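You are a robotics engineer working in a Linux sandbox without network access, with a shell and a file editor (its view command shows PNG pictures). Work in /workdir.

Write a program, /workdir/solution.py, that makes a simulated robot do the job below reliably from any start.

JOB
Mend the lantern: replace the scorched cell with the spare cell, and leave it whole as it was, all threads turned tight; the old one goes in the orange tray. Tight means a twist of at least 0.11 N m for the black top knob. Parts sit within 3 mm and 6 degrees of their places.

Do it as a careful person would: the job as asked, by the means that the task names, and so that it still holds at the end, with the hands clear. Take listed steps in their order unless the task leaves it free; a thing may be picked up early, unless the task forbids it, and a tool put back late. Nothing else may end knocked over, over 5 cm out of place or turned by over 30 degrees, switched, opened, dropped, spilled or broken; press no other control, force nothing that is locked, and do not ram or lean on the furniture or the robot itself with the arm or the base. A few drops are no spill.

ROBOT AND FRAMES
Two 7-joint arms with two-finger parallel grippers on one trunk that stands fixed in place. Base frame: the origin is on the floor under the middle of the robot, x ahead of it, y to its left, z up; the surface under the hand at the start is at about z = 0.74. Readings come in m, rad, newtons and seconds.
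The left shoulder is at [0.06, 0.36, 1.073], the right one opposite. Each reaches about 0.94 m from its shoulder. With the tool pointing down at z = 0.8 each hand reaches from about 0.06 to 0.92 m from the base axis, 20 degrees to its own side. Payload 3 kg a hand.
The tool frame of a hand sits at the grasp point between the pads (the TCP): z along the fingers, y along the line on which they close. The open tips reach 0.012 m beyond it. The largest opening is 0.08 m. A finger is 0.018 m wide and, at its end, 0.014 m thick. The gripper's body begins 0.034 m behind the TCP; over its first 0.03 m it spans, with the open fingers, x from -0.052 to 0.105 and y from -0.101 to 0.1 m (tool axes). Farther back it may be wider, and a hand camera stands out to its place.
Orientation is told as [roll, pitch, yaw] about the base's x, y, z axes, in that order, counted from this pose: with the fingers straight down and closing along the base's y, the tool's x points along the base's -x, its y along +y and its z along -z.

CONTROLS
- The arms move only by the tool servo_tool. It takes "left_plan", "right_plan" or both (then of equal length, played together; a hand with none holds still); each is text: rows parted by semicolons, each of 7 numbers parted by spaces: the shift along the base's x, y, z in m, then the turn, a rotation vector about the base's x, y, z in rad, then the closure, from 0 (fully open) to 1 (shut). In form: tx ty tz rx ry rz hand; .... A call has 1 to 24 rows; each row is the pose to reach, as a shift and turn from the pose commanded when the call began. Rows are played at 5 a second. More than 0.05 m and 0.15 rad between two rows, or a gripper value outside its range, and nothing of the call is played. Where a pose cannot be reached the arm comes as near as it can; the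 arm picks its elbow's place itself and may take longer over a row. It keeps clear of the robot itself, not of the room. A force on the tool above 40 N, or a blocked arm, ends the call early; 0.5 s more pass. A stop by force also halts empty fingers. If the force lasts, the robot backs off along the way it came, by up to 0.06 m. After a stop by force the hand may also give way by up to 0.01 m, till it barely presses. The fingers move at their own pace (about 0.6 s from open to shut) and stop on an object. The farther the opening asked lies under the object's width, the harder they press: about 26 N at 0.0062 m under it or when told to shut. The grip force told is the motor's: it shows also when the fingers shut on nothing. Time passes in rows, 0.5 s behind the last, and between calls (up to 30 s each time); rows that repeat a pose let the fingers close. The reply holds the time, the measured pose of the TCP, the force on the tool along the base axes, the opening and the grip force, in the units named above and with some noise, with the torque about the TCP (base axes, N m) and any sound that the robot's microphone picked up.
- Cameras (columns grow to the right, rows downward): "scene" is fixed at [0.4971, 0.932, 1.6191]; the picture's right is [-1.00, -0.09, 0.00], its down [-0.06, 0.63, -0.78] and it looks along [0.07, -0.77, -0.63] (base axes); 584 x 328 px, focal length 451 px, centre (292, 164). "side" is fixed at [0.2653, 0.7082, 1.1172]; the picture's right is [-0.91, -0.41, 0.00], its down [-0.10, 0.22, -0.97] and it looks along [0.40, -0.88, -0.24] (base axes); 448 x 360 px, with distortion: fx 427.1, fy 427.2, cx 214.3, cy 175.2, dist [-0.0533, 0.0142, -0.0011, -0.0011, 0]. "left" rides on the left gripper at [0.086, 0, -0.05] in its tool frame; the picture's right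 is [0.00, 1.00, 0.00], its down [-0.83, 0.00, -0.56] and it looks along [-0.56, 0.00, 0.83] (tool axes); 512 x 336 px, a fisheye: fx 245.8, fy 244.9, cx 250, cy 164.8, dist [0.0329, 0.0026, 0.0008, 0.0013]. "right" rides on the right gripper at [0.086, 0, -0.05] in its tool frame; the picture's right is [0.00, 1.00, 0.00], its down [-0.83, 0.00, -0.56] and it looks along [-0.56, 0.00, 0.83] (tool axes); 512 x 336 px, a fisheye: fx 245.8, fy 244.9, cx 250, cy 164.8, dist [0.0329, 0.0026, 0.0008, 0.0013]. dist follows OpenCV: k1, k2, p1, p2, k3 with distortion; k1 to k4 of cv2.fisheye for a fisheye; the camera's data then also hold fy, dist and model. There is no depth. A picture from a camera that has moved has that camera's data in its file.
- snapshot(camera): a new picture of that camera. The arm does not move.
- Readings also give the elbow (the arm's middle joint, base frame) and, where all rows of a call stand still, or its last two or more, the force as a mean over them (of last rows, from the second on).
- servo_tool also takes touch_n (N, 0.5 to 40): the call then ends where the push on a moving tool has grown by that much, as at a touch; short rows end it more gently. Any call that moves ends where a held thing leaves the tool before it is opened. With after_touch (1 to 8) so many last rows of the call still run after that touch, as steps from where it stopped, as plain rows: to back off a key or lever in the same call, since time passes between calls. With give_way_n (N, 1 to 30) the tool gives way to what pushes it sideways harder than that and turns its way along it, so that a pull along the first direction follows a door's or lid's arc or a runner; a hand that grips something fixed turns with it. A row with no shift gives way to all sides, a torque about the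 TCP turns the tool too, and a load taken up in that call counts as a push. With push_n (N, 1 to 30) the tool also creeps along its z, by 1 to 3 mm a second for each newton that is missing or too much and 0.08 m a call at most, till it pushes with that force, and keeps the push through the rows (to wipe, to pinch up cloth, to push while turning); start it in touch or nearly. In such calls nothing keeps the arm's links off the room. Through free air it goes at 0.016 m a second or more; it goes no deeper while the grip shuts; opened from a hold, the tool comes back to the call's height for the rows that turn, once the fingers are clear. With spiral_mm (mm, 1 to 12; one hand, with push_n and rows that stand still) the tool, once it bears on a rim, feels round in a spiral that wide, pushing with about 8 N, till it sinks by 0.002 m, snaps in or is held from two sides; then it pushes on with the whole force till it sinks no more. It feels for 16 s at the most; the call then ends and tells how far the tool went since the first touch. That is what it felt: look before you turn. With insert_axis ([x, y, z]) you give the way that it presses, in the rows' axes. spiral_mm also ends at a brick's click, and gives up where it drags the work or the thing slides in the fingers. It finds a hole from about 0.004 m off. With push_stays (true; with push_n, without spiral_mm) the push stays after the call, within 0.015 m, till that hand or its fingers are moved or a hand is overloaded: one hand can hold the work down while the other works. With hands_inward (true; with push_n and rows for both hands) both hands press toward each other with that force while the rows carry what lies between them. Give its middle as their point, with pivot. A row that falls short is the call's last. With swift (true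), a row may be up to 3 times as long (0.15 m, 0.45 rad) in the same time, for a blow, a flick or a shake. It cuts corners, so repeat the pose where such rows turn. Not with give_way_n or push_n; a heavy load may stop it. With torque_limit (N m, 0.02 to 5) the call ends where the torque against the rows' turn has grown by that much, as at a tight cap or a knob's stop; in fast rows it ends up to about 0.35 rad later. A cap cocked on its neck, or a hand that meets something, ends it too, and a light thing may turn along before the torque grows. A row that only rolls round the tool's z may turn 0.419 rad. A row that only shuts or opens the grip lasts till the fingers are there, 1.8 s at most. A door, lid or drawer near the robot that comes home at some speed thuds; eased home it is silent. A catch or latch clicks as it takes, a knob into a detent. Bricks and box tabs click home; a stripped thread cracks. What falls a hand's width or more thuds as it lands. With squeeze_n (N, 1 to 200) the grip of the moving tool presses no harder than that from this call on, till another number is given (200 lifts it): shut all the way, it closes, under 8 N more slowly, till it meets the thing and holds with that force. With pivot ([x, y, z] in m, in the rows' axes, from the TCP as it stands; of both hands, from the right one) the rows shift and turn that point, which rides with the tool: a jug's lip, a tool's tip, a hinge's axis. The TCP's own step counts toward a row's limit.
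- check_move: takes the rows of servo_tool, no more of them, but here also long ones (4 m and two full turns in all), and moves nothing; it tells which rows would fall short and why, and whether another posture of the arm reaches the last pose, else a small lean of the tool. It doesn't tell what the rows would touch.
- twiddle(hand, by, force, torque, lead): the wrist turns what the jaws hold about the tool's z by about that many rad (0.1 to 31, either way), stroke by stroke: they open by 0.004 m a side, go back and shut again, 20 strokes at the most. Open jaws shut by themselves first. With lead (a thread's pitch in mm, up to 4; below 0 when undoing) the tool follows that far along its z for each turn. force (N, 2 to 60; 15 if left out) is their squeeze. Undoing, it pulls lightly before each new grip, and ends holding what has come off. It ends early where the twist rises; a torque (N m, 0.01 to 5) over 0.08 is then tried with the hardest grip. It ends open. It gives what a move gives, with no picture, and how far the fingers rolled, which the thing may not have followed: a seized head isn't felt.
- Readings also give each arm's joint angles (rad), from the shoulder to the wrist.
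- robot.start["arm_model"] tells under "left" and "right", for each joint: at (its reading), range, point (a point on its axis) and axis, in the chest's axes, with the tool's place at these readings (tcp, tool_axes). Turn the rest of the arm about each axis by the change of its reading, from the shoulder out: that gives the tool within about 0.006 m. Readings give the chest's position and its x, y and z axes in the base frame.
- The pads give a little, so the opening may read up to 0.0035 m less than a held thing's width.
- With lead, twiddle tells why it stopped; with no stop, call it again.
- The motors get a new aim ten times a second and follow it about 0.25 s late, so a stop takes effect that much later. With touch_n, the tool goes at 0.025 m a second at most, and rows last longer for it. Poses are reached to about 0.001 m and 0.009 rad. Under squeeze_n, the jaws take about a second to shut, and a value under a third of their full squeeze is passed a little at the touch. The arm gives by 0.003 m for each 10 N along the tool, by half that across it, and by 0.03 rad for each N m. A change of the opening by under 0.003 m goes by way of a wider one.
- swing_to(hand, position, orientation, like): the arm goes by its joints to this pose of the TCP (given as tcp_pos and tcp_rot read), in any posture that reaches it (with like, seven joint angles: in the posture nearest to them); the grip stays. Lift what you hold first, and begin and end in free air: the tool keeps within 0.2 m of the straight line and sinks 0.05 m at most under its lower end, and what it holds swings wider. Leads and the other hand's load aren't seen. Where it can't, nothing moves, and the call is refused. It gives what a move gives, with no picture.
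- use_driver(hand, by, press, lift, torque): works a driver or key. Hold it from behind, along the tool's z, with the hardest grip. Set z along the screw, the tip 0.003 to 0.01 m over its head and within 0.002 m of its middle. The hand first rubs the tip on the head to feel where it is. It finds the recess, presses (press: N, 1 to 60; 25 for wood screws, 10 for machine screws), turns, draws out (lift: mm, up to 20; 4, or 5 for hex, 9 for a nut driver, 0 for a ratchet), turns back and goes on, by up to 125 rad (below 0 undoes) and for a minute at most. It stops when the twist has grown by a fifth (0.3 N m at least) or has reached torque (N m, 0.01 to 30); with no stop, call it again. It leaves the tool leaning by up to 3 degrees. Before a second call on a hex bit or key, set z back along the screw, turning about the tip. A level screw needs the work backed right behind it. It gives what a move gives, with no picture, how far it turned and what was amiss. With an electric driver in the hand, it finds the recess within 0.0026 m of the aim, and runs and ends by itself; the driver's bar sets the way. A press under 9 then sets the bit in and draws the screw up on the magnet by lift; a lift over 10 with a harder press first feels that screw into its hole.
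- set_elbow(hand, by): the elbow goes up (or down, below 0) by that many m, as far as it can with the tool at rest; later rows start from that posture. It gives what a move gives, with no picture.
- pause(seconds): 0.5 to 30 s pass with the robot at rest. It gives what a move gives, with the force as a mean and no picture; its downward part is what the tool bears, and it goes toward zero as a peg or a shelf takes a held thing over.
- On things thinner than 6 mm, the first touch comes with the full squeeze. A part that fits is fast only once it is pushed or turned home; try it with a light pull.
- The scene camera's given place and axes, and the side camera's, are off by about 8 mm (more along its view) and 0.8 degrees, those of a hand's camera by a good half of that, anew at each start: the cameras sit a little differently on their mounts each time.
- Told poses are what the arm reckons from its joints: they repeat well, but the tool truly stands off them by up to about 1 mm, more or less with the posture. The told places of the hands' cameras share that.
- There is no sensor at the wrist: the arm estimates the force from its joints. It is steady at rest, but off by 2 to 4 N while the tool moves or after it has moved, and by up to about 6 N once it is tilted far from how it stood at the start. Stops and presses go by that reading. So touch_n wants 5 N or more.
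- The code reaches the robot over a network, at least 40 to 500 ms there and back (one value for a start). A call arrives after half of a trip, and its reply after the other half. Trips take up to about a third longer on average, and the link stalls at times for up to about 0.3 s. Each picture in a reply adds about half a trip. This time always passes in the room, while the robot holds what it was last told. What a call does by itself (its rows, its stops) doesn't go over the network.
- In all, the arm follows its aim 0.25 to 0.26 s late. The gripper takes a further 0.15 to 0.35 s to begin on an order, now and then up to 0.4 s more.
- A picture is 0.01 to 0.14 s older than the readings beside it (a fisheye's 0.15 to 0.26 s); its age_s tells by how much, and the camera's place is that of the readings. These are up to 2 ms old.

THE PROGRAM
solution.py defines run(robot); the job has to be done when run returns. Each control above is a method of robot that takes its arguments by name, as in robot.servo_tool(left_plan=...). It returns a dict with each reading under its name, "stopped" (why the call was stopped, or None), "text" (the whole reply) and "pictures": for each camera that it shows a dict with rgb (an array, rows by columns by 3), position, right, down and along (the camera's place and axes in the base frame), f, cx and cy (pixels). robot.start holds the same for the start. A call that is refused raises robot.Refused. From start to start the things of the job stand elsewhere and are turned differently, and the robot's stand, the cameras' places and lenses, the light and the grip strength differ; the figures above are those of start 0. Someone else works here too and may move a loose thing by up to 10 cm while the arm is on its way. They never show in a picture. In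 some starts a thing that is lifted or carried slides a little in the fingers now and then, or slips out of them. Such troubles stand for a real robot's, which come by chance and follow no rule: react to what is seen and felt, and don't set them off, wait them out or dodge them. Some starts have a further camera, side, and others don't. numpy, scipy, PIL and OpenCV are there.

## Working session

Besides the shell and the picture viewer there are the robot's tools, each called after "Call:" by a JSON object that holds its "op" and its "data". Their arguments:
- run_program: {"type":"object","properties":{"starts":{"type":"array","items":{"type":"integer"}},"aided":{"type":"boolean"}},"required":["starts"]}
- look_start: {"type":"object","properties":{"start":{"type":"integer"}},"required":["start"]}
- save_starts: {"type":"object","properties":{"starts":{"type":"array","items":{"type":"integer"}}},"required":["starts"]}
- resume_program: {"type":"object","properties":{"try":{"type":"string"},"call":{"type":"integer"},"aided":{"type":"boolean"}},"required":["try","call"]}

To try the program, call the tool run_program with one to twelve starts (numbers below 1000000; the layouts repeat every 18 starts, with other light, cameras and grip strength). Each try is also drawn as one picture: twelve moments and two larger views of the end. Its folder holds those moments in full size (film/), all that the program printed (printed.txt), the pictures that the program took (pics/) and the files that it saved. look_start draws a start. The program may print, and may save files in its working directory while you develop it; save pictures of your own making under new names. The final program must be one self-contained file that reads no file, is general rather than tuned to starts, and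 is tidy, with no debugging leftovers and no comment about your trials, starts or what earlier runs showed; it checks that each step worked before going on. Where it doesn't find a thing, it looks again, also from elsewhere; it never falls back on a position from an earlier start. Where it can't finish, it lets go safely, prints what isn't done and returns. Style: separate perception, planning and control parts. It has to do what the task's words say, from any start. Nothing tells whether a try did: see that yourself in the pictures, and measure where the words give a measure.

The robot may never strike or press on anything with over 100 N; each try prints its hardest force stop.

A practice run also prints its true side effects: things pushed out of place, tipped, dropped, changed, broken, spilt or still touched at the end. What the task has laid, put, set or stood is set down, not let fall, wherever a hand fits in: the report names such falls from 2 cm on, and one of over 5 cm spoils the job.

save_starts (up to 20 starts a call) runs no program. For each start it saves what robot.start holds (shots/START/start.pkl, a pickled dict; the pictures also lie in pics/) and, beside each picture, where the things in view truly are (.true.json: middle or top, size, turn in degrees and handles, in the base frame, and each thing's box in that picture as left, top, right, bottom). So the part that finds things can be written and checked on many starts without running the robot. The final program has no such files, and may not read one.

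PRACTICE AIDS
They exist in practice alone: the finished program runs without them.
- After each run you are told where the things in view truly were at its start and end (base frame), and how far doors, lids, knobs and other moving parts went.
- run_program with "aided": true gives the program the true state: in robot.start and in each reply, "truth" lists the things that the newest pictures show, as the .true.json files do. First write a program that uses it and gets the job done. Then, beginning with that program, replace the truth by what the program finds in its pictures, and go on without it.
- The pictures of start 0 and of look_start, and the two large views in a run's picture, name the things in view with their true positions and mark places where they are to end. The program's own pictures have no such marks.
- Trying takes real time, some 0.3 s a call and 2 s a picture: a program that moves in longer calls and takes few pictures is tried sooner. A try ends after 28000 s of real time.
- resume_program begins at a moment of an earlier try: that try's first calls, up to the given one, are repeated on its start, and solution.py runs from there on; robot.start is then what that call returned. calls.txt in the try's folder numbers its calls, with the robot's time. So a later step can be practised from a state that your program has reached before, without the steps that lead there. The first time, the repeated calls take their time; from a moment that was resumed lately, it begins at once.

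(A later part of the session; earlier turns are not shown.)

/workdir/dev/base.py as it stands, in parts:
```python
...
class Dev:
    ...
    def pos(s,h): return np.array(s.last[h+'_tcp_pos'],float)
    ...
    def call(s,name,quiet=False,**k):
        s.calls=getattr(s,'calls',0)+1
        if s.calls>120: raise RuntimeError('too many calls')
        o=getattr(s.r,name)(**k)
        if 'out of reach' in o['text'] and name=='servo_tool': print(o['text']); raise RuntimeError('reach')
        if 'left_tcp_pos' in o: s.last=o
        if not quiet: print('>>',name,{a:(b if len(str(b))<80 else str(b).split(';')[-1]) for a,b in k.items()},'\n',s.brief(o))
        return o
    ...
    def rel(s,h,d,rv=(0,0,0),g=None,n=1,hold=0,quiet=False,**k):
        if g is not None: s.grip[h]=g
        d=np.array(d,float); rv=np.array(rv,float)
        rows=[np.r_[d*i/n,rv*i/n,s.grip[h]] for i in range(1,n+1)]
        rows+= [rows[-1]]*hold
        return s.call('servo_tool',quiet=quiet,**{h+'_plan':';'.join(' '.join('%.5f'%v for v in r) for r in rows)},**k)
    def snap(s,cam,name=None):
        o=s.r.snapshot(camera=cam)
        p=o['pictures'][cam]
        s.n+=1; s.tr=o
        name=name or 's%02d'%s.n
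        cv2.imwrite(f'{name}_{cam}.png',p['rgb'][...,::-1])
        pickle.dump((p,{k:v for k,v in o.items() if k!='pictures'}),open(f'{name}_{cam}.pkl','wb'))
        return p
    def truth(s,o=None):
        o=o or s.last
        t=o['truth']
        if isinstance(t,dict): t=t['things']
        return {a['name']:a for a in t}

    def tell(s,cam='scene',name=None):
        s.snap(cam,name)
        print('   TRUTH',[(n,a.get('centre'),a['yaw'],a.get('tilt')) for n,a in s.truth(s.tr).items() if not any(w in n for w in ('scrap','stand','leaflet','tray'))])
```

View /workdir/v/a.png

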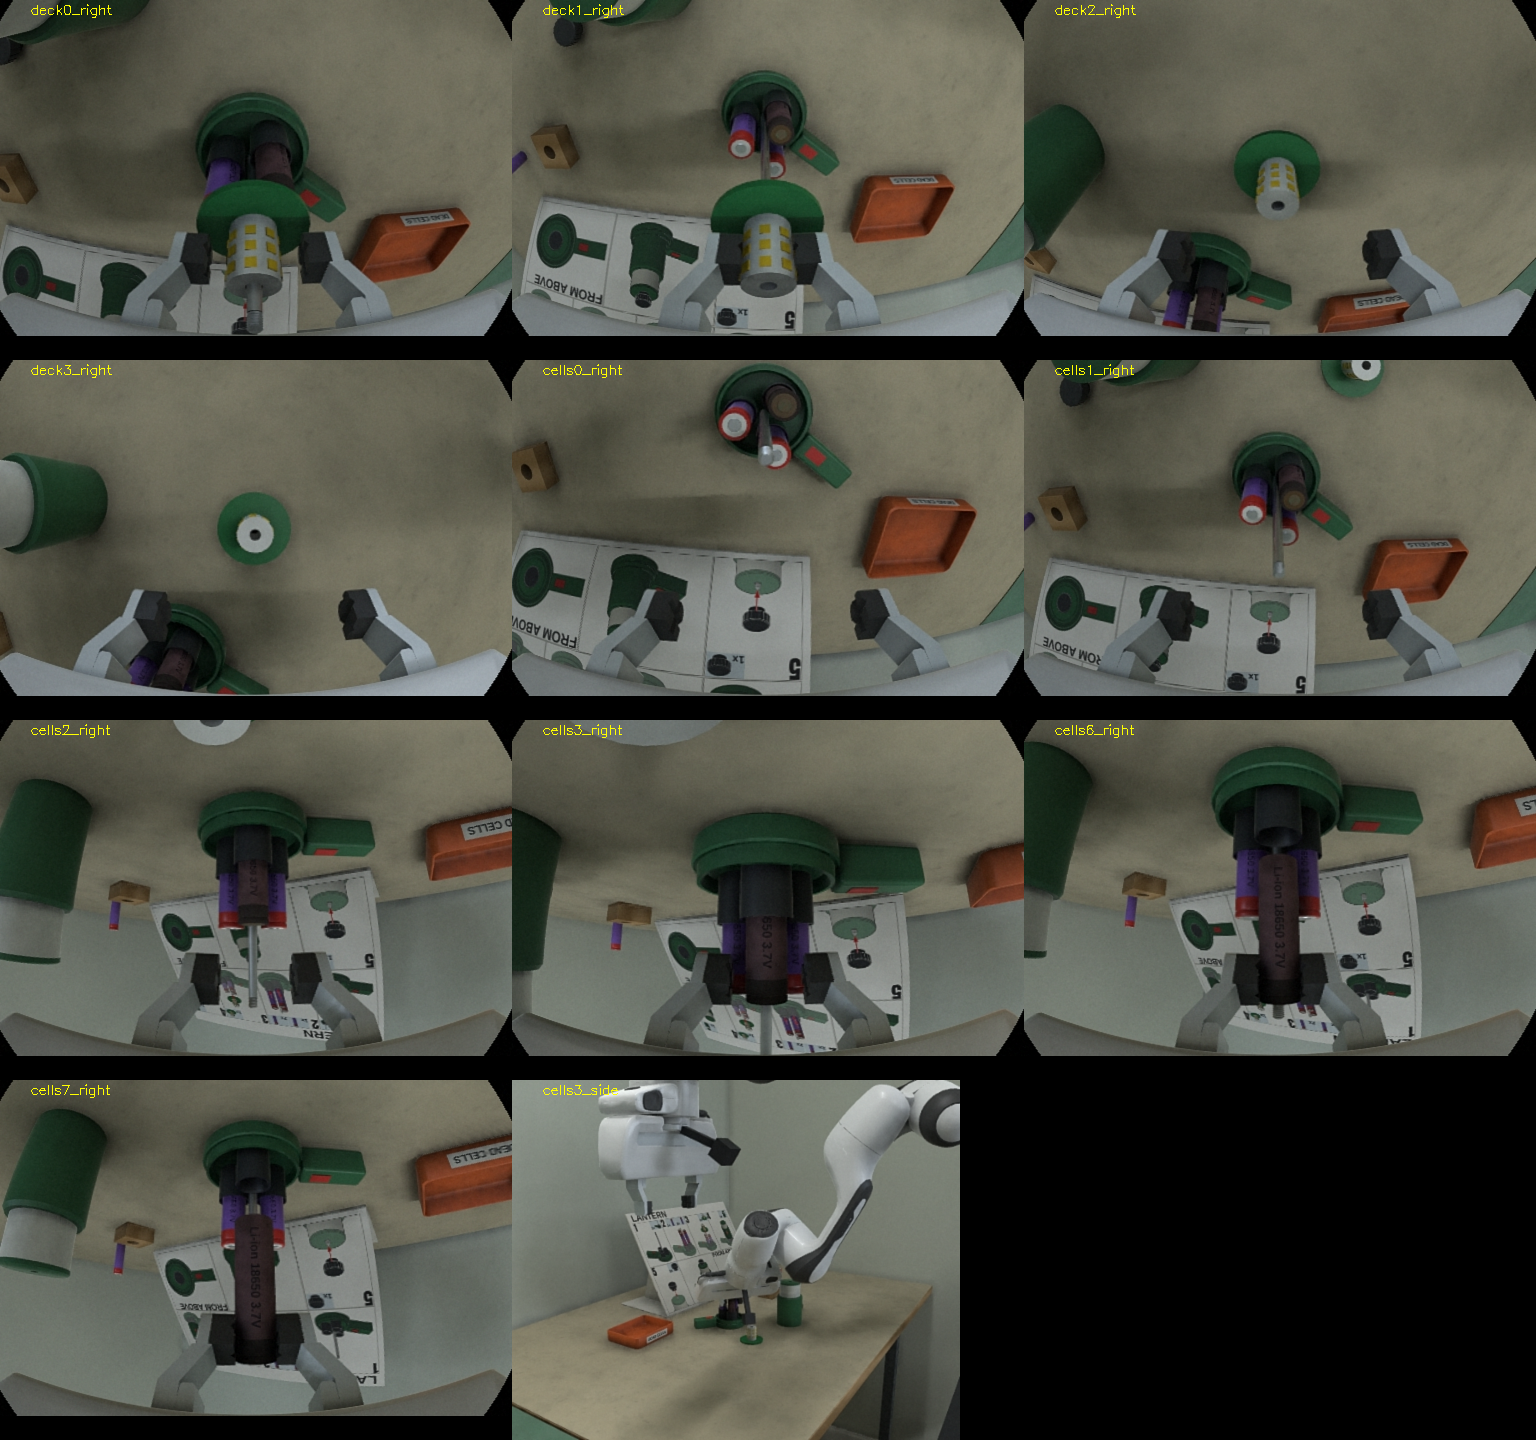

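```bash
cd /workdir; cat > dev/e6.py <<'E'
def tq(d,n=10,lab=''):
    v=[]
    for i in range(n):
        o=d.r.pause(seconds=0.5); v.append(o['right_ft_torque']+o['right_wrist_force'])
    d.last=o
    v=np.array(v); print(lab,'TQ',v[:,2],'mean',v.mean(0).round(3),'sd',v.std(0).round(3),o['right_tcp_pos'],o['right_tcp_rot'])
def run(robot):
    d=Dev(robot)
    k=np.array([0.704,-0.1097,0.879])
    d.rel('right',[0,0,0],g=1)
    tq(d,12,'grip')
    print(d.last['text'])
    d.rel('right',[0,0,-0.005],n=3)
    tq(d,12,'press')
    d.tell('right')
    for i in range(4):
        d.rel('right',[0,0,0],[0,0,-0.05],n=2)
        tq(d,12,'tighten')
        d.tell('right')
    d.rel('right',[0,0,0],[0,0,0.6],n=6)
    tq(d,8,'loose')
    d.tell('right')
    for lim in (0.1,0.15,0.2):
        d.rel('right',[0,0,0],[0,0,-0.8],n=20,torque_limit=lim)
        tq(d,8,'lim')
        d.tell('right')
        d.rel('right',[0,0,0],[0,0,0.5],n=5)
        d.tell('right')
E
cat dev/base.py dev/e6.py > solution.py; cat > pr.sh <<'E'
R=${1:-$(ls -d runs/* | tail -1)}; echo $R; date
grep -v '^>>' $R/printed.txt | sed "s/green lantern//; s/('\(spare cell'\|purple\)[^)]*),*//g; s/r_tcp_//g; s/r_wrist_force/F/; s/r_finger_force/ff/; s/r_ft_torque/T/; s/| r_mean force[^|]*//"
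E
```

```text
(no output)
```

Call:
{"op": "resume_program", "data": {"try": "003_start5", "call": 5, "aided": true}}

```text
start 5: the program ran to its end; ended at 164 s after 129 calls; force stops 0; side effects: ln knob is still touched; picture: runs/008_start5/film.png
truly, at the start (base frame, m): green lantern foot middle [0.724, -0.094, 0.806], turned -141.0 degrees; spare cell middle [0.748, -0.474, 0.772], turned 117.0 degrees; lantern hood middle [0.704, -0.11, 0.809], turned -141.0 degrees; black top knob middle [0.704, -0.11, 0.874], turned -141.0 degrees; scrap top [0.83, 0.074, 0.744], turned -90.0 degrees; orange tray middle [0.83, 0.074, 0.754], turned -90.0 degrees; spare cell stand middle [0.73, -0.376, 0.752], turned -90.0 degrees; lantern leaflet middle [0.938, -0.276, 0.873], turned -95.0 degrees
truly, at the end (base frame, m): green lantern foot middle [0.724, -0.092, 0.806], turned -140.0 degrees; spare cell middle [0.748, -0.474, 0.772], turned 117.0 degrees; lantern hood middle [0.704, -0.108, 0.809], turned -140.0 degrees; black top knob middle [0.704, -0.108, 0.874], turned -138.0 degrees; scrap top [0.83, 0.074, 0.744], turned -90.0 degrees; orange tray middle [0.83, 0.074, 0.754], turned -90.0 degrees; lantern leaflet middle [0.938, -0.276, 0.873], turned -95.0 degrees; spare cell stand middle [0.73, -0.376, 0.752], turned -90.0 degrees
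1.00000', 'torque_limit': 0.15} 
 t: 134.6 | r_tcp_pos: [0.7047, -0.1089, 0.8783] | r_tcp_rot: [0.002, -0.004, -0.202] | r_wrist_force: [-0.3, -0.2, -0.5] | r_ft_torque: [-0.04, -0.05, 0.07] | r_width: 0.0276 | r_finger_force: 28.2 | stopped in row 18 (right hand): the torque grew by the amount asked; the commanded pose is now the measured one
lim TQ [0.1  0.11 0.11 0.11 0.12 0.1  0.1  0.1 ] mean [-0.001 -0.04   0.106 -0.075 -0.562 -0.3  ] sd [0.003 0.007 0.007 0.066 0.07  0.087] [0.7047, -0.109, 0.8783] [0.002, -0.004, -0.201]
   TRUTH [('green lantern foot', [0.724, -0.092, 0.806], -140.0, 0), ('spare cell', [0.748, -0.474, 0.772], 117.0, 0), ('lantern hood', [0.704, -0.108, 0.809], -140.0, 0), ('black top knob', [0.704, -0.108, 0.874], -149.0, 0)]
>> servo_tool {'right_plan': '0.00000 0.00000 0.00000 0.00000 0.00000 0.50000 1.00000'} 
 t: 146.0 | r_tcp_pos: [0.7047, -0.1087, 0.8784] | r_tcp_rot: [0.002, -0.003, 0.305] | r_wrist_force: [1.7, 0.6, -1.0] | r_ft_torque: [-0.11, 0.08, 0.07] | r_width: 0.0276 | r_finger_force: 27.5
   TRUTH [('green lantern foot', [0.724, -0.092, 0.806], -140.0, 0), ('spare cell', [0.748, -0.474, 0.772], 117.0, 0), ('lantern hood', [0.704, -0.108, 0.809], -140.0, 0), ('black top knob', [0.704, -0.108, 0.874], -120.0, 0)]
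>> servo_tool {'right_plan': '0.00000 0.00000 0.00000 0.00000 0.00000 -0.80000 1.00000', 'torque_limit': 0.2} 
 t: 152.5 | r_tcp_pos: [0.7044, -0.109, 0.8783] | r_tcp_rot: [0.002, -0.004, -0.496] | r_wrist_force: [0.7, 0.2, -0.5] | r_ft_torque: [-0.07, 0.02, 0.11] | r_width: 0.0276 | r_finger_force: 27.9
lim TQ [0.05 0.03 0.03 0.02 0.01 0.   0.01 0.  ] mean [-0.039 -0.015  0.019  1.062  0.288 -0.538] sd [0.006 0.011 0.016 0.048 0.078 0.099] [0.7044, -0.109, 0.8783] [0.002, -0.003, -0.499]
   TRUTH [('green lantern foot', [0.724, -0.092, 0.806], -142.0, 0), ('spare cell', [0.748, -0.474, 0.772], 117.0, 0), ('lantern hood', [0.704, -0.108, 0.809], -142.0, 0), ('black top knob', [0.704, -0.108, 0.874], -166.0, 0)]
>> servo_tool {'right_plan': '0.00000 0.00000 0.00000 0.00000 0.00000 0.50000 1.00000'} 
 t: 163.9 | r_tcp_pos: [0.7042, -0.1091, 0.8783] | r_tcp_rot: [0.002, -0.003, 0.0] | r_wrist_force: [1.4, 0.3, 0.8] | r_ft_torque: [-0.1, 0.02, 0.03] | r_width: 0.0276 | r_finger_force: 28.0
   TRUTH [('green lantern foot', [0.724, -0.092, 0.806], -140.0, 0), ('spare cell', [0.748, -0.474, 0.772], 117.0, 0), ('lantern hood', [0.704, -0.108, 0.809], -140.0, 0), ('black top knob', [0.704, -0.108, 0.874], -138.0, 0)]
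```

```bash
cd /workdir; bash pr.sh | grep -v '^\(left\|chest\)'
```

```text
runs/008_start5
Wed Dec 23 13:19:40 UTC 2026
 t: 10.4 | pos: [0.7041, -0.1098, 0.8788] | rot: [-0.002, 0.0, -0.002] | F: [0.7, -2.7, 0.3] | T: [0.13, 0.16, 0.03] | r_width: 0.0276 | ff: 27.7
grip TQ [0.03 0.03 0.03 0.04 0.05 0.06 0.06 0.07 0.07 0.09 0.08 0.09] mean [ 0.088  0.125  0.058  0.75  -2.392  0.325] sd [0.014 0.023 0.022 0.065 0.119 0.072] [0.7041, -0.1098, 0.8787] [0.0, 0.0, -0.002]
t: 24.5
right_tcp_pos: [0.7041, -0.1098, 0.8787]
right_tcp_rot: [0.0, 0.0, -0.002]
right_wrist_force: [0.7, -2.2, 0.3]
right_mean force: [0.71, -2.24, 0.3]
right_ft_torque: [0.11, 0.1, 0.09]
right_width: 0.0276
right_finger_force: 27.8
right_joint angles: [0.272, 0.66, 0.117, 1.623, -0.094, 0.866, 0.428]
right_elbow: [0.3061, -0.281, 1.2731]
 t: 25.8 | pos: [0.7044, -0.1101, 0.8787] | rot: [0.003, 0.0, -0.002] | F: [-2.7, -3.5, 7.5] | T: [0.19, 0.19, 0.11] | r_width: 0.0276 | ff: 28.5
press TQ [0.08 0.08 0.09 0.1  0.09 0.08 0.07 0.08 0.08 0.08 0.08 0.08] mean [ 0.182  0.123  0.082 -2.242 -3.275  7.392] sd [0.011 0.02  0.007 0.26  0.153 0.104] [0.7046, -0.1099, 0.8787] [0.002, -0.002, -0.002]
   TRUTH [(' foot', [0.724, -0.093, 0.806], -141.0, 0),  ('lantern hood', [0.704, -0.11, 0.809], -141.0, 0), ('black top knob', [0.704, -0.11, 0.874], -140.0, 0)]
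 t: 41.3 | pos: [0.7046, -0.1099, 0.8787] | rot: [0.004, -0.007, -0.042] | F: [-0.6, -3.5, 8.7] | T: [0.04, 0.12, 0.14] | r_width: 0.0276 | ff: 28.2
tighten TQ [0.09 0.08 0.06 0.05 0.04 0.03 0.04 0.04 0.04 0.04 0.04 0.05] mean [-0.034  0.073  0.05  -0.675 -2.95   8.558] sd [0.025 0.012 0.017 0.159 0.247 0.171] [0.7047, -0.1097, 0.8787] [0.005, -0.009, -0.044]
   TRUTH [(' foot', [0.724, -0.093, 0.806], -141.0, 0),  ('lantern hood', [0.704, -0.109, 0.809], -141.0, 0), ('black top knob', [0.704, -0.109, 0.874], -142.0, 0)]
 t: 56.8 | pos: [0.7048, -0.1098, 0.8786] | rot: [0.004, -0.003, -0.096] | F: [-0.3, -3.6, 8.4] | T: [-0.15, 0.03, 0.1] | r_width: 0.0276 | ff: 28.2
tighten TQ [0.07 0.05 0.04 0.04 0.03 0.02 0.02 0.02 0.04 0.03 0.03 0.04] mean [-8.500e-02  8.500e-02  3.600e-02  8.000e-03 -3.483e+00  8.183e+00] sd [0.023 0.025 0.014 0.132 0.134 0.069] [0.7049, -0.1098, 0.8783] [0.003, -0.007, -0.098]
   TRUTH [(' foot', [0.724, -0.093, 0.806], -141.0, 0),  ('lantern hood', [0.704, -0.109, 0.809], -141.0, 0), ('black top knob', [0.704, -0.109, 0.874], -145.0, 0)]
 t: 72.3 | pos: [0.7048, -0.1097, 0.8783] | rot: [0.002, -0.005, -0.145] | F: [0.9, -3.6, 6.6] | T: [0.06, 0.04, 0.11] | r_width: 0.0276 | ff: 28.4
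tighten TQ [0.08 0.06 0.06 0.05 0.05 0.06 0.03 0.04 0.05 0.03 0.02 0.03] mean [ 0.022  0.061  0.047  1.    -2.725  6.433] sd [0.011 0.012 0.016 0.071 0.192 0.047] [0.7048, -0.1095, 0.8783] [0.002, -0.005, -0.147]
   TRUTH [(' foot', [0.724, -0.092, 0.806], -141.0, 0),  ('lantern hood', [0.704, -0.109, 0.809], -141.0, 0), ('black top knob', [0.704, -0.109, 0.874], -147.0, 0)]
 t: 87.7 | pos: [0.7048, -0.1095, 0.8783] | rot: [0.003, -0.007, -0.194] | F: [-2.1, -2.2, 7.9] | T: [0.0, 0.06, 0.13] | r_width: 0.0276 | ff: 28.3
tighten TQ [0.08 0.07 0.07 0.07 0.08 0.08 0.07 0.08 0.07 0.07 0.07 0.07] mean [ 4.000e-03 -2.300e-02  7.300e-02 -2.083e+00 -1.908e+00  7.508e+00] sd [0.009 0.015 0.005 0.162 0.126 0.206] [0.7051, -0.1094, 0.8783] [0.003, -0.009, -0.195]
   TRUTH [(' foot', [0.725, -0.092, 0.806], -141.0, 0),  ('lantern hood', [0.704, -0.109, 0.809], -141.0, 0), ('black top knob', [0.704, -0.109, 0.874], -150.0, 0)]
 t: 104.0 | pos: [0.7048, -0.1087, 0.8784] | rot: [0.002, -0.007, 0.4] | F: [0.5, -2.2, 8.2] | T: [0.01, 0.24, 0.03] | r_width: 0.0276 | ff: 28.3
loose TQ [0.03 0.02 0.02 0.03 0.03 0.04 0.04 0.03] mean [ 0.056  0.197  0.03   0.788 -1.788  7.562] sd [0.027 0.01  0.007 0.06  0.093 0.149] [0.7049, -0.1087, 0.8784] [0.002, -0.009, 0.4]
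   TRUTH [(' foot', [0.725, -0.092, 0.806], -141.0, 0),  ('lantern hood', [0.704, -0.109, 0.809], -141.0, 0), ('black top knob', [0.704, -0.109, 0.874], -115.0, 0)]
 t: 118.2 | pos: [0.7047, -0.1087, 0.8783] | rot: [0.002, -0.003, -0.023] | F: [-0.5, -0.1, 1.5] | T: [0.05, -0.1, 0.06] | r_width: 0.0276 | ff: 28.0 | stopped in row 13 (right hand): the torque grew by the amount asked; the commanded pose is now the measured one
lim TQ [0.03 0.03 0.04 0.03 0.02 0.01 0.01 0.02] mean [ 0.074 -0.065  0.024 -0.888  0.612  1.225] sd [0.007 0.01  0.01  0.105 0.105 0.043] [0.7047, -0.1089, 0.8783] [0.002, -0.003, -0.023]
   TRUTH [(' foot', [0.724, -0.092, 0.806], -140.0, 0),  ('lantern hood', [0.704, -0.108, 0.809], -140.0, 0), ('black top knob', [0.704, -0.108, 0.874], -139.0, 0)]
 t: 129.6 | pos: [0.7046, -0.1086, 0.8784] | rot: [0.002, -0.004, 0.478] | F: [-0.4, -0.8, -0.2] | T: [0.1, -0.14, 0.03] | r_width: 0.0276 | ff: 28.1
   TRUTH [(' foot', [0.724, -0.092, 0.806], -140.0, 0),  ('lantern hood', [0.704, -0.108, 0.809], -140.0, 0), ('black top knob', [0.704, -0.108, 0.874], -110.0, 0)]
 t: 134.6 | pos: [0.7047, -0.1089, 0.8783] | rot: [0.002, -0.004, -0.202] | F: [-0.3, -0.2, -0.5] | T: [-0.04, -0.05, 0.07] | r_width: 0.0276 | ff: 28.2 | stopped in row 18 (right hand): the torque grew by the amount asked; the commanded pose is now the measured one
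lim TQ [0.1  0.11 0.11 0.11 0.12 0.1  0.1  0.1 ] mean [-0.001 -0.04   0.106 -0.075 -0.562 -0.3  ] sd [0.003 0.007 0.007 0.066 0.07  0.087] [0.7047, -0.109, 0.8783] [0.002, -0.004, -0.201]
   TRUTH [(' foot', [0.724, -0.092, 0.806], -140.0, 0),  ('lantern hood', [0.704, -0.108, 0.809], -140.0, 0), ('black top knob', [0.704, -0.108, 0.874], -149.0, 0)]
 t: 146.0 | pos: [0.7047, -0.1087, 0.8784] | rot: [0.002, -0.003, 0.305] | F: [1.7, 0.6, -1.0] | T: [-0.11, 0.08, 0.07] | r_width: 0.0276 | ff: 27.5
   TRUTH [(' foot', [0.724, -0.092, 0.806], -140.0, 0),  ('lantern hood', [0.704, -0.108, 0.809], -140.0, 0), ('black top knob', [0.704, -0.108, 0.874], -120.0, 0)]
 t: 152.5 | pos: [0.7044, -0.109, 0.8783] | rot: [0.002, -0.004, -0.496] | F: [0.7, 0.2, -0.5] | T: [-0.07, 0.02, 0.11] | r_width: 0.0276 | ff: 27.9
lim TQ [0.05 0.03 0.03 0.02 0.01 0.   0.01 0.  ] mean [-0.039 -0.015  0.019  1.062  0.288 -0.538] sd [0.006 0.011 0.016 0.048 0.078 0.099] [0.7044, -0.109, 0.8783] [0.002, -0.003, -0.499]
   TRUTH [(' foot', [0.724, -0.092, 0.806], -142.0, 0),  ('lantern hood', [0.704, -0.108, 0.809], -142.0, 0), ('black top knob', [0.704, -0.108, 0.874], -166.0, 0)]
 t: 163.9 | pos: [0.7042, -0.1091, 0.8783] | rot: [0.002, -0.003, 0.0] | F: [1.4, 0.3, 0.8] | T: [-0.1, 0.02, 0.03] | r_width: 0.0276 | ff: 28.0
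   TRUTH [(' foot', [0.724, -0.092, 0.806], -140.0, 0),  ('lantern hood', [0.704, -0.108, 0.809], -140.0, 0), ('black top knob', [0.704, -0.108, 0.874], -138.0, 0)]
```

```bash
cd /workdir; cat > dev/e6.py <<'E'
def line(d,lab=''):
    o=d.last
    d.snap('right'); T=d.truth(d.tr)
    extra=[l for l in o['text'].split('\n') if not l.startswith(('left','right','chest','t:'))]
    print(lab,'t',o['t'],'pos',o['right_tcp_pos'],'rot',o['right_tcp_rot'],'F',o['right_wrist_force'],'Tz',o['right_ft_torque'][2],d.tr['right_ft_torque'][2],'w',o['right_width'],'| foot',T['green lantern foot']['yaw'],'hood',T['lantern hood']['yaw'],'knob',T['black top knob']['yaw'],T['black top knob']['centre'],extra)
def run(robot):
    d=Dev(robot)
    d.rel('right',[0,0,0],g=1); line(d)
    d.rel('right',[0,0,0],[0,0,0.8],n=8,push_n=25); line(d,'loosen')
    for i in range(16):
        d.rel('right',[0,0,0],[0,0,-0.2],n=4,push_n=25); line(d,'tighten')
    for i in range(6):
        d.rel('right',[0,0,0],[0,0,0.2],n=4,push_n=25); line(d,'back')
    d.rel('right',[0,0,0.001],n=1); line(d,'up1')
    d.rel('right',[0,0,0],g=0.4); line(d,'open')
    d.rel('right',[0,0,0.02],n=2); line(d,'up20')
E
cat dev/base.py dev/e6.py > solution.py
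```

```text
(no output)
```

Call:
{"op": "resume_program", "data": {"try": "003_start5", "call": 5, "aided": true}}

```text
start 5: the program crashed; ended at 11 s after 2 calls; force stops 0; side effects: ln knob is still touched; picture: runs/009_start5/film.png
truly, at the start (base frame, m): green lantern foot middle [0.724, -0.094, 0.806], turned -141.0 degrees; spare cell middle [0.748, -0.474, 0.772], turned 117.0 degrees; lantern hood middle [0.704, -0.11, 0.809], turned -141.0 degrees; black top knob middle [0.704, -0.11, 0.874], turned -141.0 degrees; scrap top [0.83, 0.074, 0.744], turned -90.0 degrees; orange tray middle [0.83, 0.074, 0.754], turned -90.0 degrees; spare cell stand middle [0.73, -0.376, 0.752], turned -90.0 degrees; lantern leaflet middle [0.938, -0.276, 0.873], turned -95.0 degrees
truly, at the end (base frame, m): green lantern foot middle [0.724, -0.093, 0.806], turned -141.0 degrees; spare cell middle [0.748, -0.474, 0.772], turned 117.0 degrees; lantern hood middle [0.704, -0.11, 0.809], turned -141.0 degrees; black top knob middle [0.703, -0.109, 0.874], turned -140.0 degrees; scrap top [0.83, 0.074, 0.744], turned -90.0 degrees; orange tray middle [0.83, 0.074, 0.754], turned -90.0 degrees; lantern leaflet middle [0.938, -0.276, 0.873], turned -95.0 degrees; spare cell stand middle [0.73, -0.376, 0.752], turned -90.0 degrees
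>> servo_tool {'right_plan': '0.00000 0.00000 0.00000 0.00000 0.00000 0.00000 1.00000'} 
 t: 10.4 | r_tcp_pos: [0.7041, -0.1098, 0.8788] | r_tcp_rot: [-0.002, 0.0, -0.002] | r_wrist_force: [0.7, -2.7, 0.3] | r_mean force: [0.73, -2.19, 0.11] | r_ft_torque: [0.13, 0.16, 0.03] | r_width: 0.0276 | r_finger_force: 27.7
Traceback (most recent call last):
  File "solution.py", line 69, in run
    d.rel('right',[0,0,0],g=1); line(d)
                                ~~~~^^^
  File "solution.py", line 66, in line
    print(lab,'t',o['t'],'pos',o['right_tcp_pos'],'rot',o['right_tcp_rot'],'F',o['right_wrist_force'],'Tz',o['right_ft_torque'][2],d.tr['right_ft_torque'][2],'w',o['right_width'],'| foot',T['green lantern foot']['yaw'],'hood',T['lantern hood']['yaw'],'knob',T['black top knob']['yaw'],T['black top knob']['centre'],extra)
                                                                                                                                   ~~~~^^^^^^^^^^^^^^^^^^^
KeyError: 'right_ft_torque'
```

```bash
cd /workdir; bash pr.sh | grep -v '^ t:'
```

```text
runs/009_start5
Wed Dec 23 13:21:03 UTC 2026
Traceback (most recent call last):
  File "solution.py", line 69, in run
    d.rel('right',[0,0,0],g=1); line(d)
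                                ~~~~^^^
  File "solution.py", line 66, in line
    print(lab,'t',o['t'],'pos',o['right_tcp_pos'],'rot',o['right_tcp_rot'],'F',o['right_wrist_force'],'Tz',o['right_ft_torque'][2],d.tr['right_ft_torque'][2],'w',o['right_width'],'| foot',T[' foot']['yaw'],'hood',T['lantern hood']['yaw'],'knob',T['black top knob']['yaw'],T['black top knob']['centre'],extra)
                                                                                                                                   ~~~~^^^^^^^^^^^^^^^^^^^
KeyError: 'right_ft_torque'
```

```bash
cd /workdir; python3 -c "
import pickle
p,o=pickle.load(open('runs/009_start5/s01_right.pkl','rb')); print({k:v for k,v in o.items() if k!='truth'}); print({k:v for k,v in p.items() if k!='rgb'})"
sed -i "s/,d.tr\['right_ft_torque'\]\[2\]//" dev/e6.py; cat dev/base.py dev/e6.py > solution.py
```

```text
{'stopped': None, 'text': 'taken', 'taken': ''}
{'position': array([ 0.6175, -0.1091,  0.9285]), 'right': array([ 0.0032,  1.    , -0.001 ]), 'down': array([ 0.8265, -0.0021,  0.5629]), 'along': array([ 0.5629, -0.0026, -0.8265]), 'f': 245.8, 'cx': 250.0, 'cy': 164.8, 'fy': 244.9, 'dist': array([0.0329, 0.0026, 0.0008, 0.0013]), 'model': 'fisheye', 'age_s': 0.233}
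```

Call:
{"op": "resume_program", "data": {"try": "003_start5", "call": 5, "aided": true}}

```text
start 5: the program crashed; ended at 41 s after 35 calls; force stops 0; side effects: ln hood is still touched; ln knob is still touched; picture: runs/010_start5/film.png
truly, at the start (base frame, m): green lantern foot middle [0.724, -0.094, 0.806], turned -141.0 degrees; spare cell middle [0.748, -0.474, 0.772], turned 117.0 degrees; lantern hood middle [0.704, -0.11, 0.809], turned -141.0 degrees; black top knob middle [0.704, -0.11, 0.874], turned -141.0 degrees; scrap top [0.83, 0.074, 0.744], turned -90.0 degrees; orange tray middle [0.83, 0.074, 0.754], turned -90.0 degrees; spare cell stand middle [0.73, -0.376, 0.752], turned -90.0 degrees; lantern leaflet middle [0.938, -0.276, 0.873], turned -95.0 degrees
truly, at the end (base frame, m): green lantern foot middle [0.738, -0.104, 0.806], turned 180.0 degrees; spare cell middle [0.748, -0.474, 0.772], turned 117.0 degrees; lantern hood middle [0.712, -0.104, 0.809], turned 180.0 degrees; black top knob middle [0.712, -0.104, 0.874], turned 132.0 degrees; scrap top [0.83, 0.074, 0.744], turned -90.0 degrees; orange tray middle [0.83, 0.074, 0.754], turned -90.0 degrees; lantern leaflet middle [0.938, -0.276, 0.873], turned -95.0 degrees; spare cell stand middle [0.73, -0.376, 0.752], turned -90.0 degrees
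1094, 0.8763] rot [0.002, 0.005, -1.977] F [0.4, -3.8, 27.1] Tz 0.58 w 0.0276 | foot -167.0 hood -167.0 knob 146.0 [0.71, -0.102, 0.874] []
>> servo_tool {'right_plan': '0.00000 0.00000 0.00000 0.00000 0.00000 -0.20000 1.00000', 'push_n': 25} 
 t: 39.5 | r_tcp_pos: [0.7055, -0.1098, 0.8767] | r_tcp_rot: [0.0, 0.004, -2.168] | r_wrist_force: [-6.5, -4.6, 25.0] | r_ft_torque: [0.06, 0.12, 0.86] | r_width: 0.0276 | r_finger_force: 28.0
tighten t 39.5 pos [0.7055, -0.1098, 0.8767] rot [0.0, 0.004, -2.168] F [-6.5, -4.6, 25.0] Tz 0.86 w 0.0276 | foot -174.0 hood -174.0 knob 138.0 [0.71, -0.103, 0.874] []
t: 41.1
left_tcp_pos: [0.4995, 0.3505, 1.1001]
left_tcp_rot: [0.002, 0.0, 0.002]
left_wrist_force: [0.2, -1.9, 0.1]
left_ft_torque: [0.2, 0.05, -0.05]
left_width: 0.08
left_finger_force: 0.1
left_joint angles: [0.126, -0.349, -0.094, 2.363, -0.038, 1.126, 0.054]
left_elbow: [0.0311, 0.3719, 1.398]
right_tcp_pos: [0.7068, -0.1095, 0.8766]
right_tcp_rot: [0.002, 0.009, -2.309]
right_wrist_force: [2.4, -2.1, 23.0]
right_ft_torque: [0.01, 0.17, 0.05]
right_width: 0.0278
right_finger_force: 27.7
right_joint angles: [1.265, 1.326, -1.368, 1.532, 1.319, 1.379, 2.091]
right_elbow: [0.2299, -0.0881, 1.1339]
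right hand out of reach, approached as far as the arm can: row 3 (row 3: joint 7 at its end (1 is at the shoulder); short by 0.0 m and 0.035 rad)
right joints allow a turn about the tool's z of: [0.0, -5.585]
chest position: [-0.0007, 0.0002, 1.073]
chest axes: [[1.0, 0.0001, 0.0005], [-0.0001, 1.0, -0.0001], [-0.0005, 0.0001, 1.0]]
Traceback (most recent call last):
  File "solution.py", line 72, in run
    d.rel('right',[0,0,0],[0,0,-0.2],n=4,push_n=25); line(d,'tighten')
    ~~~~~^^^^^^^^^^^^^^^^^^^^^^^^^^^^^^^^^^^^^^^^^^
  File "solution.py", line 44, in rel
    return s.call('servo_tool',quiet=quiet,**{h+'_plan':';'.join(' '.join('%.5f'%v for v in r) for r in rows)},**k)
           ~~~~~~^^^^^^^^^^^^^^^^^^^^^^^^^^^^^^^^^^^^^^^^^^^^^^^^^^^^^^^^^^^^^^^^^^^^^^^^^^^^^^^^^^^^^^^^^^^^^^^^^^
  File "solution.py", line 15, in call
    if 'out of reach' in o['text'] and name=='servo_tool': print(o['text']); raise RuntimeError('reach')
                                                                             ^^^^^^^^^^^^^^^^^^^^^^^^^^^
RuntimeError: reach
```

```bash
cd /workdir; bash pr.sh | grep -v '^ t:'
```

```text
runs/010_start5
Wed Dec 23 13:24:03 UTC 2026
 t 10.4 pos [0.7041, -0.1098, 0.8788] rot [-0.002, 0.0, -0.002] F [0.7, -2.7, 0.3] Tz 0.03 w 0.0276 | foot -141.0 hood -141.0 knob -140.0 [0.703, -0.109, 0.874] []
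loosen t 13.0 pos [0.7048, -0.1096, 0.8779] rot [-0.007, -0.009, 0.799] F [-8.2, -6.0, 24.6] Tz 0.05 w 0.0276 | foot -141.0 hood -141.0 knob -92.0 [0.704, -0.11, 0.874] []
tighten t 14.7 pos [0.705, -0.1097, 0.8779] rot [-0.005, -0.012, 0.6] F [-8.5, -6.5, 25.4] Tz 0.0 w 0.0276 | foot -141.0 hood -141.0 knob -104.0 [0.704, -0.11, 0.874] []
tighten t 16.5 pos [0.7052, -0.1097, 0.8778] rot [-0.005, -0.016, 0.406] F [-10.2, -6.3, 24.6] Tz 0.05 w 0.0276 | foot -141.0 hood -141.0 knob -115.0 [0.704, -0.11, 0.874] []
tighten t 18.2 pos [0.7054, -0.11, 0.8778] rot [-0.002, -0.014, 0.204] F [-10.6, -8.0, 23.8] Tz 0.06 w 0.0276 | foot -141.0 hood -141.0 knob -126.0 [0.704, -0.11, 0.874] []
tighten t 20.0 pos [0.7055, -0.1101, 0.8778] rot [0.0, -0.014, 0.003] F [-7.3, -6.3, 24.5] Tz 0.22 w 0.0276 | foot -141.0 hood -141.0 knob -137.0 [0.704, -0.11, 0.874] []
tighten t 21.9 pos [0.7056, -0.1103, 0.8777] rot [0.002, -0.014, -0.196] F [-7.9, -6.6, 24.9] Tz 0.27 w 0.0276 | foot -141.0 hood -141.0 knob -149.0 [0.704, -0.11, 0.874] []
tighten t 23.6 pos [0.7056, -0.1104, 0.8777] rot [0.005, -0.016, -0.393] F [-6.7, -6.4, 25.8] Tz 0.24 w 0.0276 | foot -141.0 hood -141.0 knob -160.0 [0.704, -0.109, 0.874] []
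tighten t 25.4 pos [0.7056, -0.1105, 0.8777] rot [0.007, -0.011, -0.586] F [-7.8, -6.1, 25.6] Tz 0.35 w 0.0276 | foot -141.0 hood -141.0 knob -170.0 [0.704, -0.109, 0.874] []
tighten t 27.2 pos [0.7057, -0.1107, 0.8775] rot [0.014, -0.009, -0.787] F [-7.7, -9.2, 25.9] Tz 0.34 w 0.0276 | foot -141.0 hood -141.0 knob -180.0 [0.704, -0.109, 0.874] []
tighten t 29.0 pos [0.7057, -0.1109, 0.8765] rot [0.009, -0.002, -0.981] F [-6.8, -8.5, 23.5] Tz 0.65 w 0.0281 | foot -142.0 hood -142.0 knob 173.0 [0.704, -0.109, 0.874] []
tighten t 30.8 pos [0.706, -0.1126, 0.8762] rot [0.0, -0.004, -1.178] F [-3.7, -9.5, 24.4] Tz 0.72 w 0.0285 | foot -142.0 hood -142.0 knob 172.0 [0.704, -0.109, 0.874] []
tighten t 32.5 pos [0.7053, -0.1139, 0.8767] rot [0.0, -0.005, -1.381] F [-9.9, -13.4, 27.3] Tz 0.49 w 0.0278 | foot -143.0 hood -143.0 knob 171.0 [0.704, -0.108, 0.874] []
tighten t 34.3 pos [0.7035, -0.1075, 0.8762] rot [-0.001, 0.001, -1.58] F [-10.1, -4.2, 22.5] Tz 0.51 w 0.0276 | foot -150.0 hood -150.0 knob 164.0 [0.703, -0.1, 0.874] []
tighten t 36.0 pos [0.7062, -0.1067, 0.8766] rot [0.002, 0.002, -1.775] F [-3.7, -1.3, 25.3] Tz 0.56 w 0.0276 | foot -158.0 hood -158.0 knob 155.0 [0.707, -0.099, 0.874] []
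tighten t 37.8 pos [0.7072, -0.1094, 0.8763] rot [0.002, 0.005, -1.977] F [0.4, -3.8, 27.1] Tz 0.58 w 0.0276 | foot -167.0 hood -167.0 knob 146.0 [0.71, -0.102, 0.874] []
tighten t 39.5 pos [0.7055, -0.1098, 0.8767] rot [0.0, 0.004, -2.168] F [-6.5, -4.6, 25.0] Tz 0.86 w 0.0276 | foot -174.0 hood -174.0 knob 138.0 [0.71, -0.103, 0.874] []
t: 41.1
left_tcp_pos: [0.4995, 0.3505, 1.1001]
left_tcp_rot: [0.002, 0.0, 0.002]
left_wrist_force: [0.2, -1.9, 0.1]
left_ft_torque: [0.2, 0.05, -0.05]
left_width: 0.08
left_finger_force: 0.1
left_joint angles: [0.126, -0.349, -0.094, 2.363, -0.038, 1.126, 0.054]
left_elbow: [0.0311, 0.3719, 1.398]
right_tcp_pos: [0.7068, -0.1095, 0.8766]
right_tcp_rot: [0.002, 0.009, -2.309]
right_wrist_force: [2.4, -2.1, 23.0]
right_ft_torque: [0.01, 0.17, 0.05]
right_width: 0.0278
right_finger_force: 27.7
right_joint angles: [1.265, 1.326, -1.368, 1.532, 1.319, 1.379, 2.091]
right_elbow: [0.2299, -0.0881, 1.1339]
right hand out of reach, approached as far as the arm can: row 3 (row 3: joint 7 at its end (1 is at the shoulder); short by 0.0 m and 0.035 rad)
right joints allow a turn about the tool's z of: [0.0, -5.585]
chest position: [-0.0007, 0.0002, 1.073]
chest axes: [[1.0, 0.0001, 0.0005], [-0.0001, 1.0, -0.0001], [-0.0005, 0.0001, 1.0]]
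Traceback (most recent call last):
  File "solution.py", line 72, in run
    d.rel('right',[0,0,0],[0,0,-0.2],n=4,push_n=25); line(d,'tighten')
    ~~~~~^^^^^^^^^^^^^^^^^^^^^^^^^^^^^^^^^^^^^^^^^^
  File "solution.py", line 44, in rel
    return s.call('servo_tool',quiet=quiet,**{h+'_plan':';'.join(' '.join('%.5f'%v for v in r) for r in rows)},**k)
           ~~~~~~^^^^^^^^^^^^^^^^^^^^^^^^^^^^^^^^^^^^^^^^^^^^^^^^^^^^^^^^^^^^^^^^^^^^^^^^^^^^^^^^^^^^^^^^^^^^^^^^^^
  File "solution.py", line 15, in call
    if 'out of reach' in o['text'] and name=='servo_tool': print(o['text']); raise RuntimeError('reach')
                                                                             ^^^^^^^^^^^^^^^^^^^^^^^^^^^
RuntimeError: reach
```

```bash
cd /workdir; cat >> dev/base.py <<'E'
    def fine(s,h,p,tol=0.00025,n=6,log=False):
        p=np.array(p); errs=[]
        for i in range(n):
            e=p-s.pos(h); errs.append((e*1000).round(1).tolist())
            if np.linalg.norm(e[:2])<tol and abs(e[2])<0.001: break
            s.rel(h,e,n=max(1,int(np.ceil(np.linalg.norm(e)/0.02))),quiet=True)
        if log: print('fine',errs)
    def tr_of(s,*names):
        s.snap('right'); T=s.truth(s.tr)
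        return [(n.split()[-1],T[n]['centre'],T[n]['yaw'],T[n]['tilt']) for n in names if n in T]
E
sed -i 's/s.calls>120/s.calls>250/' dev/base.py
cat > dev/e7.py <<'E'
def run(robot):
    d=Dev(robot); d.grip['right']=1
    base=np.array([0.6844,-0.0984,0.8109]); az=np.radians(142); u=np.array([np.cos(az),np.sin(az),0]); v=np.array([-u[1],u[0],0])
    for off in [0*u,0.001*v,0.002*v,0.003*v,0.001*u,0.002*u,0.003*u,-0.002*u]:
        d.fine('right',base+off+[0,0,0.034],log=True)
        p=d.pos('right')
        o=d.rel('right',[0,0,-0.038],n=12,touch_n=6,quiet=True)
        print('off',(off*1000).round(1),'start',((p-base)*1000).round(1),'end',((d.pos('right')-base)*1000).round(1),o['right_wrist_force'],bool(o['stopped']),d.tr_of('scorched cell','green lantern foot'))
        d.rel('right',[0,0,base[2]+0.034-d.pos('right')[2]],n=4,quiet=True)
E
cat dev/base.py dev/e7.py > solution.py
```

```text
(no output)
```

Call:
{"op": "resume_program", "data": {"try": "007_start5", "call": 93, "aided": true}}

```text
start 5: the program ran to its end; ended at 360 s after 54 calls; force stops 0; side effects: ln dead is still touched; picture: runs/011_start5/film.png
truly, at the start (base frame, m): green lantern foot middle [0.724, -0.094, 0.806], turned -141.0 degrees; spare cell middle [0.748, -0.474, 0.772], turned 117.0 degrees; lantern hood middle [0.704, -0.11, 0.809], turned -141.0 degrees; black top knob middle [0.704, -0.11, 0.874], turned -141.0 degrees; scrap top [0.83, 0.074, 0.744], turned -90.0 degrees; orange tray middle [0.83, 0.074, 0.754], turned -90.0 degrees; spare cell stand middle [0.73, -0.376, 0.752], turned -90.0 degrees; lantern leaflet middle [0.938, -0.276, 0.873], turned -95.0 degrees
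truly, at the end (base frame, m): green lantern foot middle [0.716, -0.092, 0.806], turned -127.0 degrees; purple cell middle [0.698, -0.129, 0.786], turned -127.0 degrees; purple cell middle [0.716, -0.106, 0.786], turned -127.0 degrees; spare cell middle [0.748, -0.474, 0.772], turned 117.0 degrees; white lamp deck middle [0.6, -0.049, 0.757], turned -128.0 degrees; lantern hood middle [0.577, -0.201, 0.795], turned -135.0 degrees; black top knob middle [0.6, -0.3, 0.75], turned 103.0 degrees; scorched cell middle [0.69, -0.103, 0.821], turned -128.0 degrees; scrap top [0.83, 0.074, 0.744], turned -90.0 degrees; orange tray middle [0.83, 0.074, 0.754], turned -90.0 degrees; spare cell stand middle [0.73, -0.376, 0.752], turned -90.0 degrees; lantern leaflet middle [0.938, -0.276, 0.873], turned -95.0 degrees
fine [[0.1, 0.4, -6.0], [0.0, 0.2, -0.4]]
off [-0.  0.  0.] start [ 0.  -0.2 34.4] end [ 0.2  0.5 -0.2] [0.7, -0.8, 0.9] True [('cell', [0.688, -0.101, 0.787], -128.0, 1), ('foot', [0.717, -0.092, 0.806], -128.0, 0)]
fine [[-0.6, -0.3, 0.5], [-0.6, -0.7, -0.4], [0.5, 0.0, -0.5], [-0.2, 0.4, 0.8], [-0.0, 0.2, 0.3]]
off [-0.6 -0.8  0. ] start [-0.6 -1.  33.7] end [-0.5  0.1 -0.1] [1.4, -0.7, 0.8] True [('cell', [0.688, -0.101, 0.787], -128.0, 1), ('foot', [0.717, -0.092, 0.806], -128.0, 0)]
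fine [[-0.7, -0.9, 0.5], [0.3, -0.2, -0.6], [0.3, -0.1, 1.0], [-0.8, 0.0, -0.5], [-0.0, -0.3, -0.4], [0.3, 0.9, 0.7]]
off [-1.2 -1.6  0. ] start [-0.9 -0.7 34.7] end [-0.8 -0.7 -0.1] [0.9, 1.2, 2.6] True [('cell', [0.687, -0.102, 0.786], -128.0, 0), ('foot', [0.717, -0.092, 0.806], -128.0, 0)]
fine [[-0.5, -1.4, 0.2], [-0.2, -0.1, -0.5], [-0.4, -0.2, 0.6], [1.0, 0.5, -0.2], [-0.4, 0.2, 0.1], [0.6, -0.2, 0.2]]
off [-1.8 -2.4  0. ] start [-1.2 -2.4 34. ] end [-1.  -1.5  0.1] [1.1, -1.4, 0.4] True [('cell', [0.687, -0.103, 0.787], -128.0, 0), ('foot', [0.716, -0.092, 0.806], -127.0, 0)]
fine [[0.7, 3.1, 0.8], [0.2, -0.5, -0.6], [0.2, 0.7, -0.2], [-0.1, -0.7, 0.3], [0.1, 0.1, 0.4]]
off [-0.8  0.6  0. ] start [-0.9  0.5 33.6] end [-0.9 -0.5 -0.1] [0.0, -2.4, 1.6] True [('cell', [0.687, -0.102, 0.787], -128.0, 1), ('foot', [0.716, -0.092, 0.806], -127.0, 0)]
fine [[-1.2, 0.8, 0.4], [-0.2, 0.7, -0.1], [0.6, -0.7, -0.4], [-0.4, -0.5, -0.4], [-0.2, 0.6, 0.2], [0.6, 0.5, 0.1]]
off [-1.6  1.2  0. ] start [-1.9  1.8 33.8] end [-1.7  1.6 27.9] [1.7, -1.8, 0.2] True [('cell', [0.686, -0.099, 0.814], -128.0, 1), ('foot', [0.716, -0.092, 0.806], -127.0, 0)]
fine [[-0.9, 0.2, 0.4], [0.0, 0.0, -0.4]]
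off [-2.4  1.8  0. ] start [-2.4  1.8 34.4] end [-2.3  1.7 27.9] [0.9, -2.4, 0.6] True [('cell', [0.686, -0.099, 0.814], -128.0, 1), ('foot', [0.716, -0.092, 0.806], -127.0, 0)]
fine [[3.9, -2.9, 0.4], [0.3, -0.8, -0.5], [-0.1, -0.1, -0.1]]
off [ 1.6 -1.2 -0. ] start [ 1.7 -1.1 34.1] end [ 1.3 -1.4 27.3] [-0.2, -1.3, 1.2] True [('cell', [0.689, -0.102, 0.814], -128.0, 1), ('foot', [0.716, -0.092, 0.806], -127.0, 0)]
```

```bash
cd /workdir; bash pr.sh | grep -v '^ t:'
```

```text
runs/011_start5
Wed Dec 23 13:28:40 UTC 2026
fine [[0.1, 0.4, -6.0], [0.0, 0.2, -0.4]]
off [-0.  0.  0.] start [ 0.  -0.2 34.4] end [ 0.2  0.5 -0.2] [0.7, -0.8, 0.9] True [('cell', [0.688, -0.101, 0.787], -128.0, 1), ('foot', [0.717, -0.092, 0.806], -128.0, 0)]
fine [[-0.6, -0.3, 0.5], [-0.6, -0.7, -0.4], [0.5, 0.0, -0.5], [-0.2, 0.4, 0.8], [-0.0, 0.2, 0.3]]
off [-0.6 -0.8  0. ] start [-0.6 -1.  33.7] end [-0.5  0.1 -0.1] [1.4, -0.7, 0.8] True [('cell', [0.688, -0.101, 0.787], -128.0, 1), ('foot', [0.717, -0.092, 0.806], -128.0, 0)]
fine [[-0.7, -0.9, 0.5], [0.3, -0.2, -0.6], [0.3, -0.1, 1.0], [-0.8, 0.0, -0.5], [-0.0, -0.3, -0.4], [0.3, 0.9, 0.7]]
off [-1.2 -1.6  0. ] start [-0.9 -0.7 34.7] end [-0.8 -0.7 -0.1] [0.9, 1.2, 2.6] True [('cell', [0.687, -0.102, 0.786], -128.0, 0), ('foot', [0.717, -0.092, 0.806], -128.0, 0)]
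fine [[-0.5, -1.4, 0.2], [-0.2, -0.1, -0.5], [-0.4, -0.2, 0.6], [1.0, 0.5, -0.2], [-0.4, 0.2, 0.1], [0.6, -0.2, 0.2]]
off [-1.8 -2.4  0. ] start [-1.2 -2.4 34. ] end [-1.  -1.5  0.1] [1.1, -1.4, 0.4] True [('cell', [0.687, -0.103, 0.787], -128.0, 0), ('foot', [0.716, -0.092, 0.806], -127.0, 0)]
fine [[0.7, 3.1, 0.8], [0.2, -0.5, -0.6], [0.2, 0.7, -0.2], [-0.1, -0.7, 0.3], [0.1, 0.1, 0.4]]
off [-0.8  0.6  0. ] start [-0.9  0.5 33.6] end [-0.9 -0.5 -0.1] [0.0, -2.4, 1.6] True [('cell', [0.687, -0.102, 0.787], -128.0, 1), ('foot', [0.716, -0.092, 0.806], -127.0, 0)]
fine [[-1.2, 0.8, 0.4], [-0.2, 0.7, -0.1], [0.6, -0.7, -0.4], [-0.4, -0.5, -0.4], [-0.2, 0.6, 0.2], [0.6, 0.5, 0.1]]
off [-1.6  1.2  0. ] start [-1.9  1.8 33.8] end [-1.7  1.6 27.9] [1.7, -1.8, 0.2] True [('cell', [0.686, -0.099, 0.814], -128.0, 1), ('foot', [0.716, -0.092, 0.806], -127.0, 0)]
fine [[-0.9, 0.2, 0.4], [0.0, 0.0, -0.4]]
off [-2.4  1.8  0. ] start [-2.4  1.8 34.4] end [-2.3  1.7 27.9] [0.9, -2.4, 0.6] True [('cell', [0.686, -0.099, 0.814], -128.0, 1), ('foot', [0.716, -0.092, 0.806], -127.0, 0)]
fine [[3.9, -2.9, 0.4], [0.3, -0.8, -0.5], [-0.1, -0.1, -0.1]]
off [ 1.6 -1.2 -0. ] start [ 1.7 -1.1 34.1] end [ 1.3 -1.4 27.3] [-0.2, -1.3, 1.2] True [('cell', [0.689, -0.102, 0.814], -128.0, 1), ('foot', [0.716, -0.092, 0.806], -127.0, 0)]
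```

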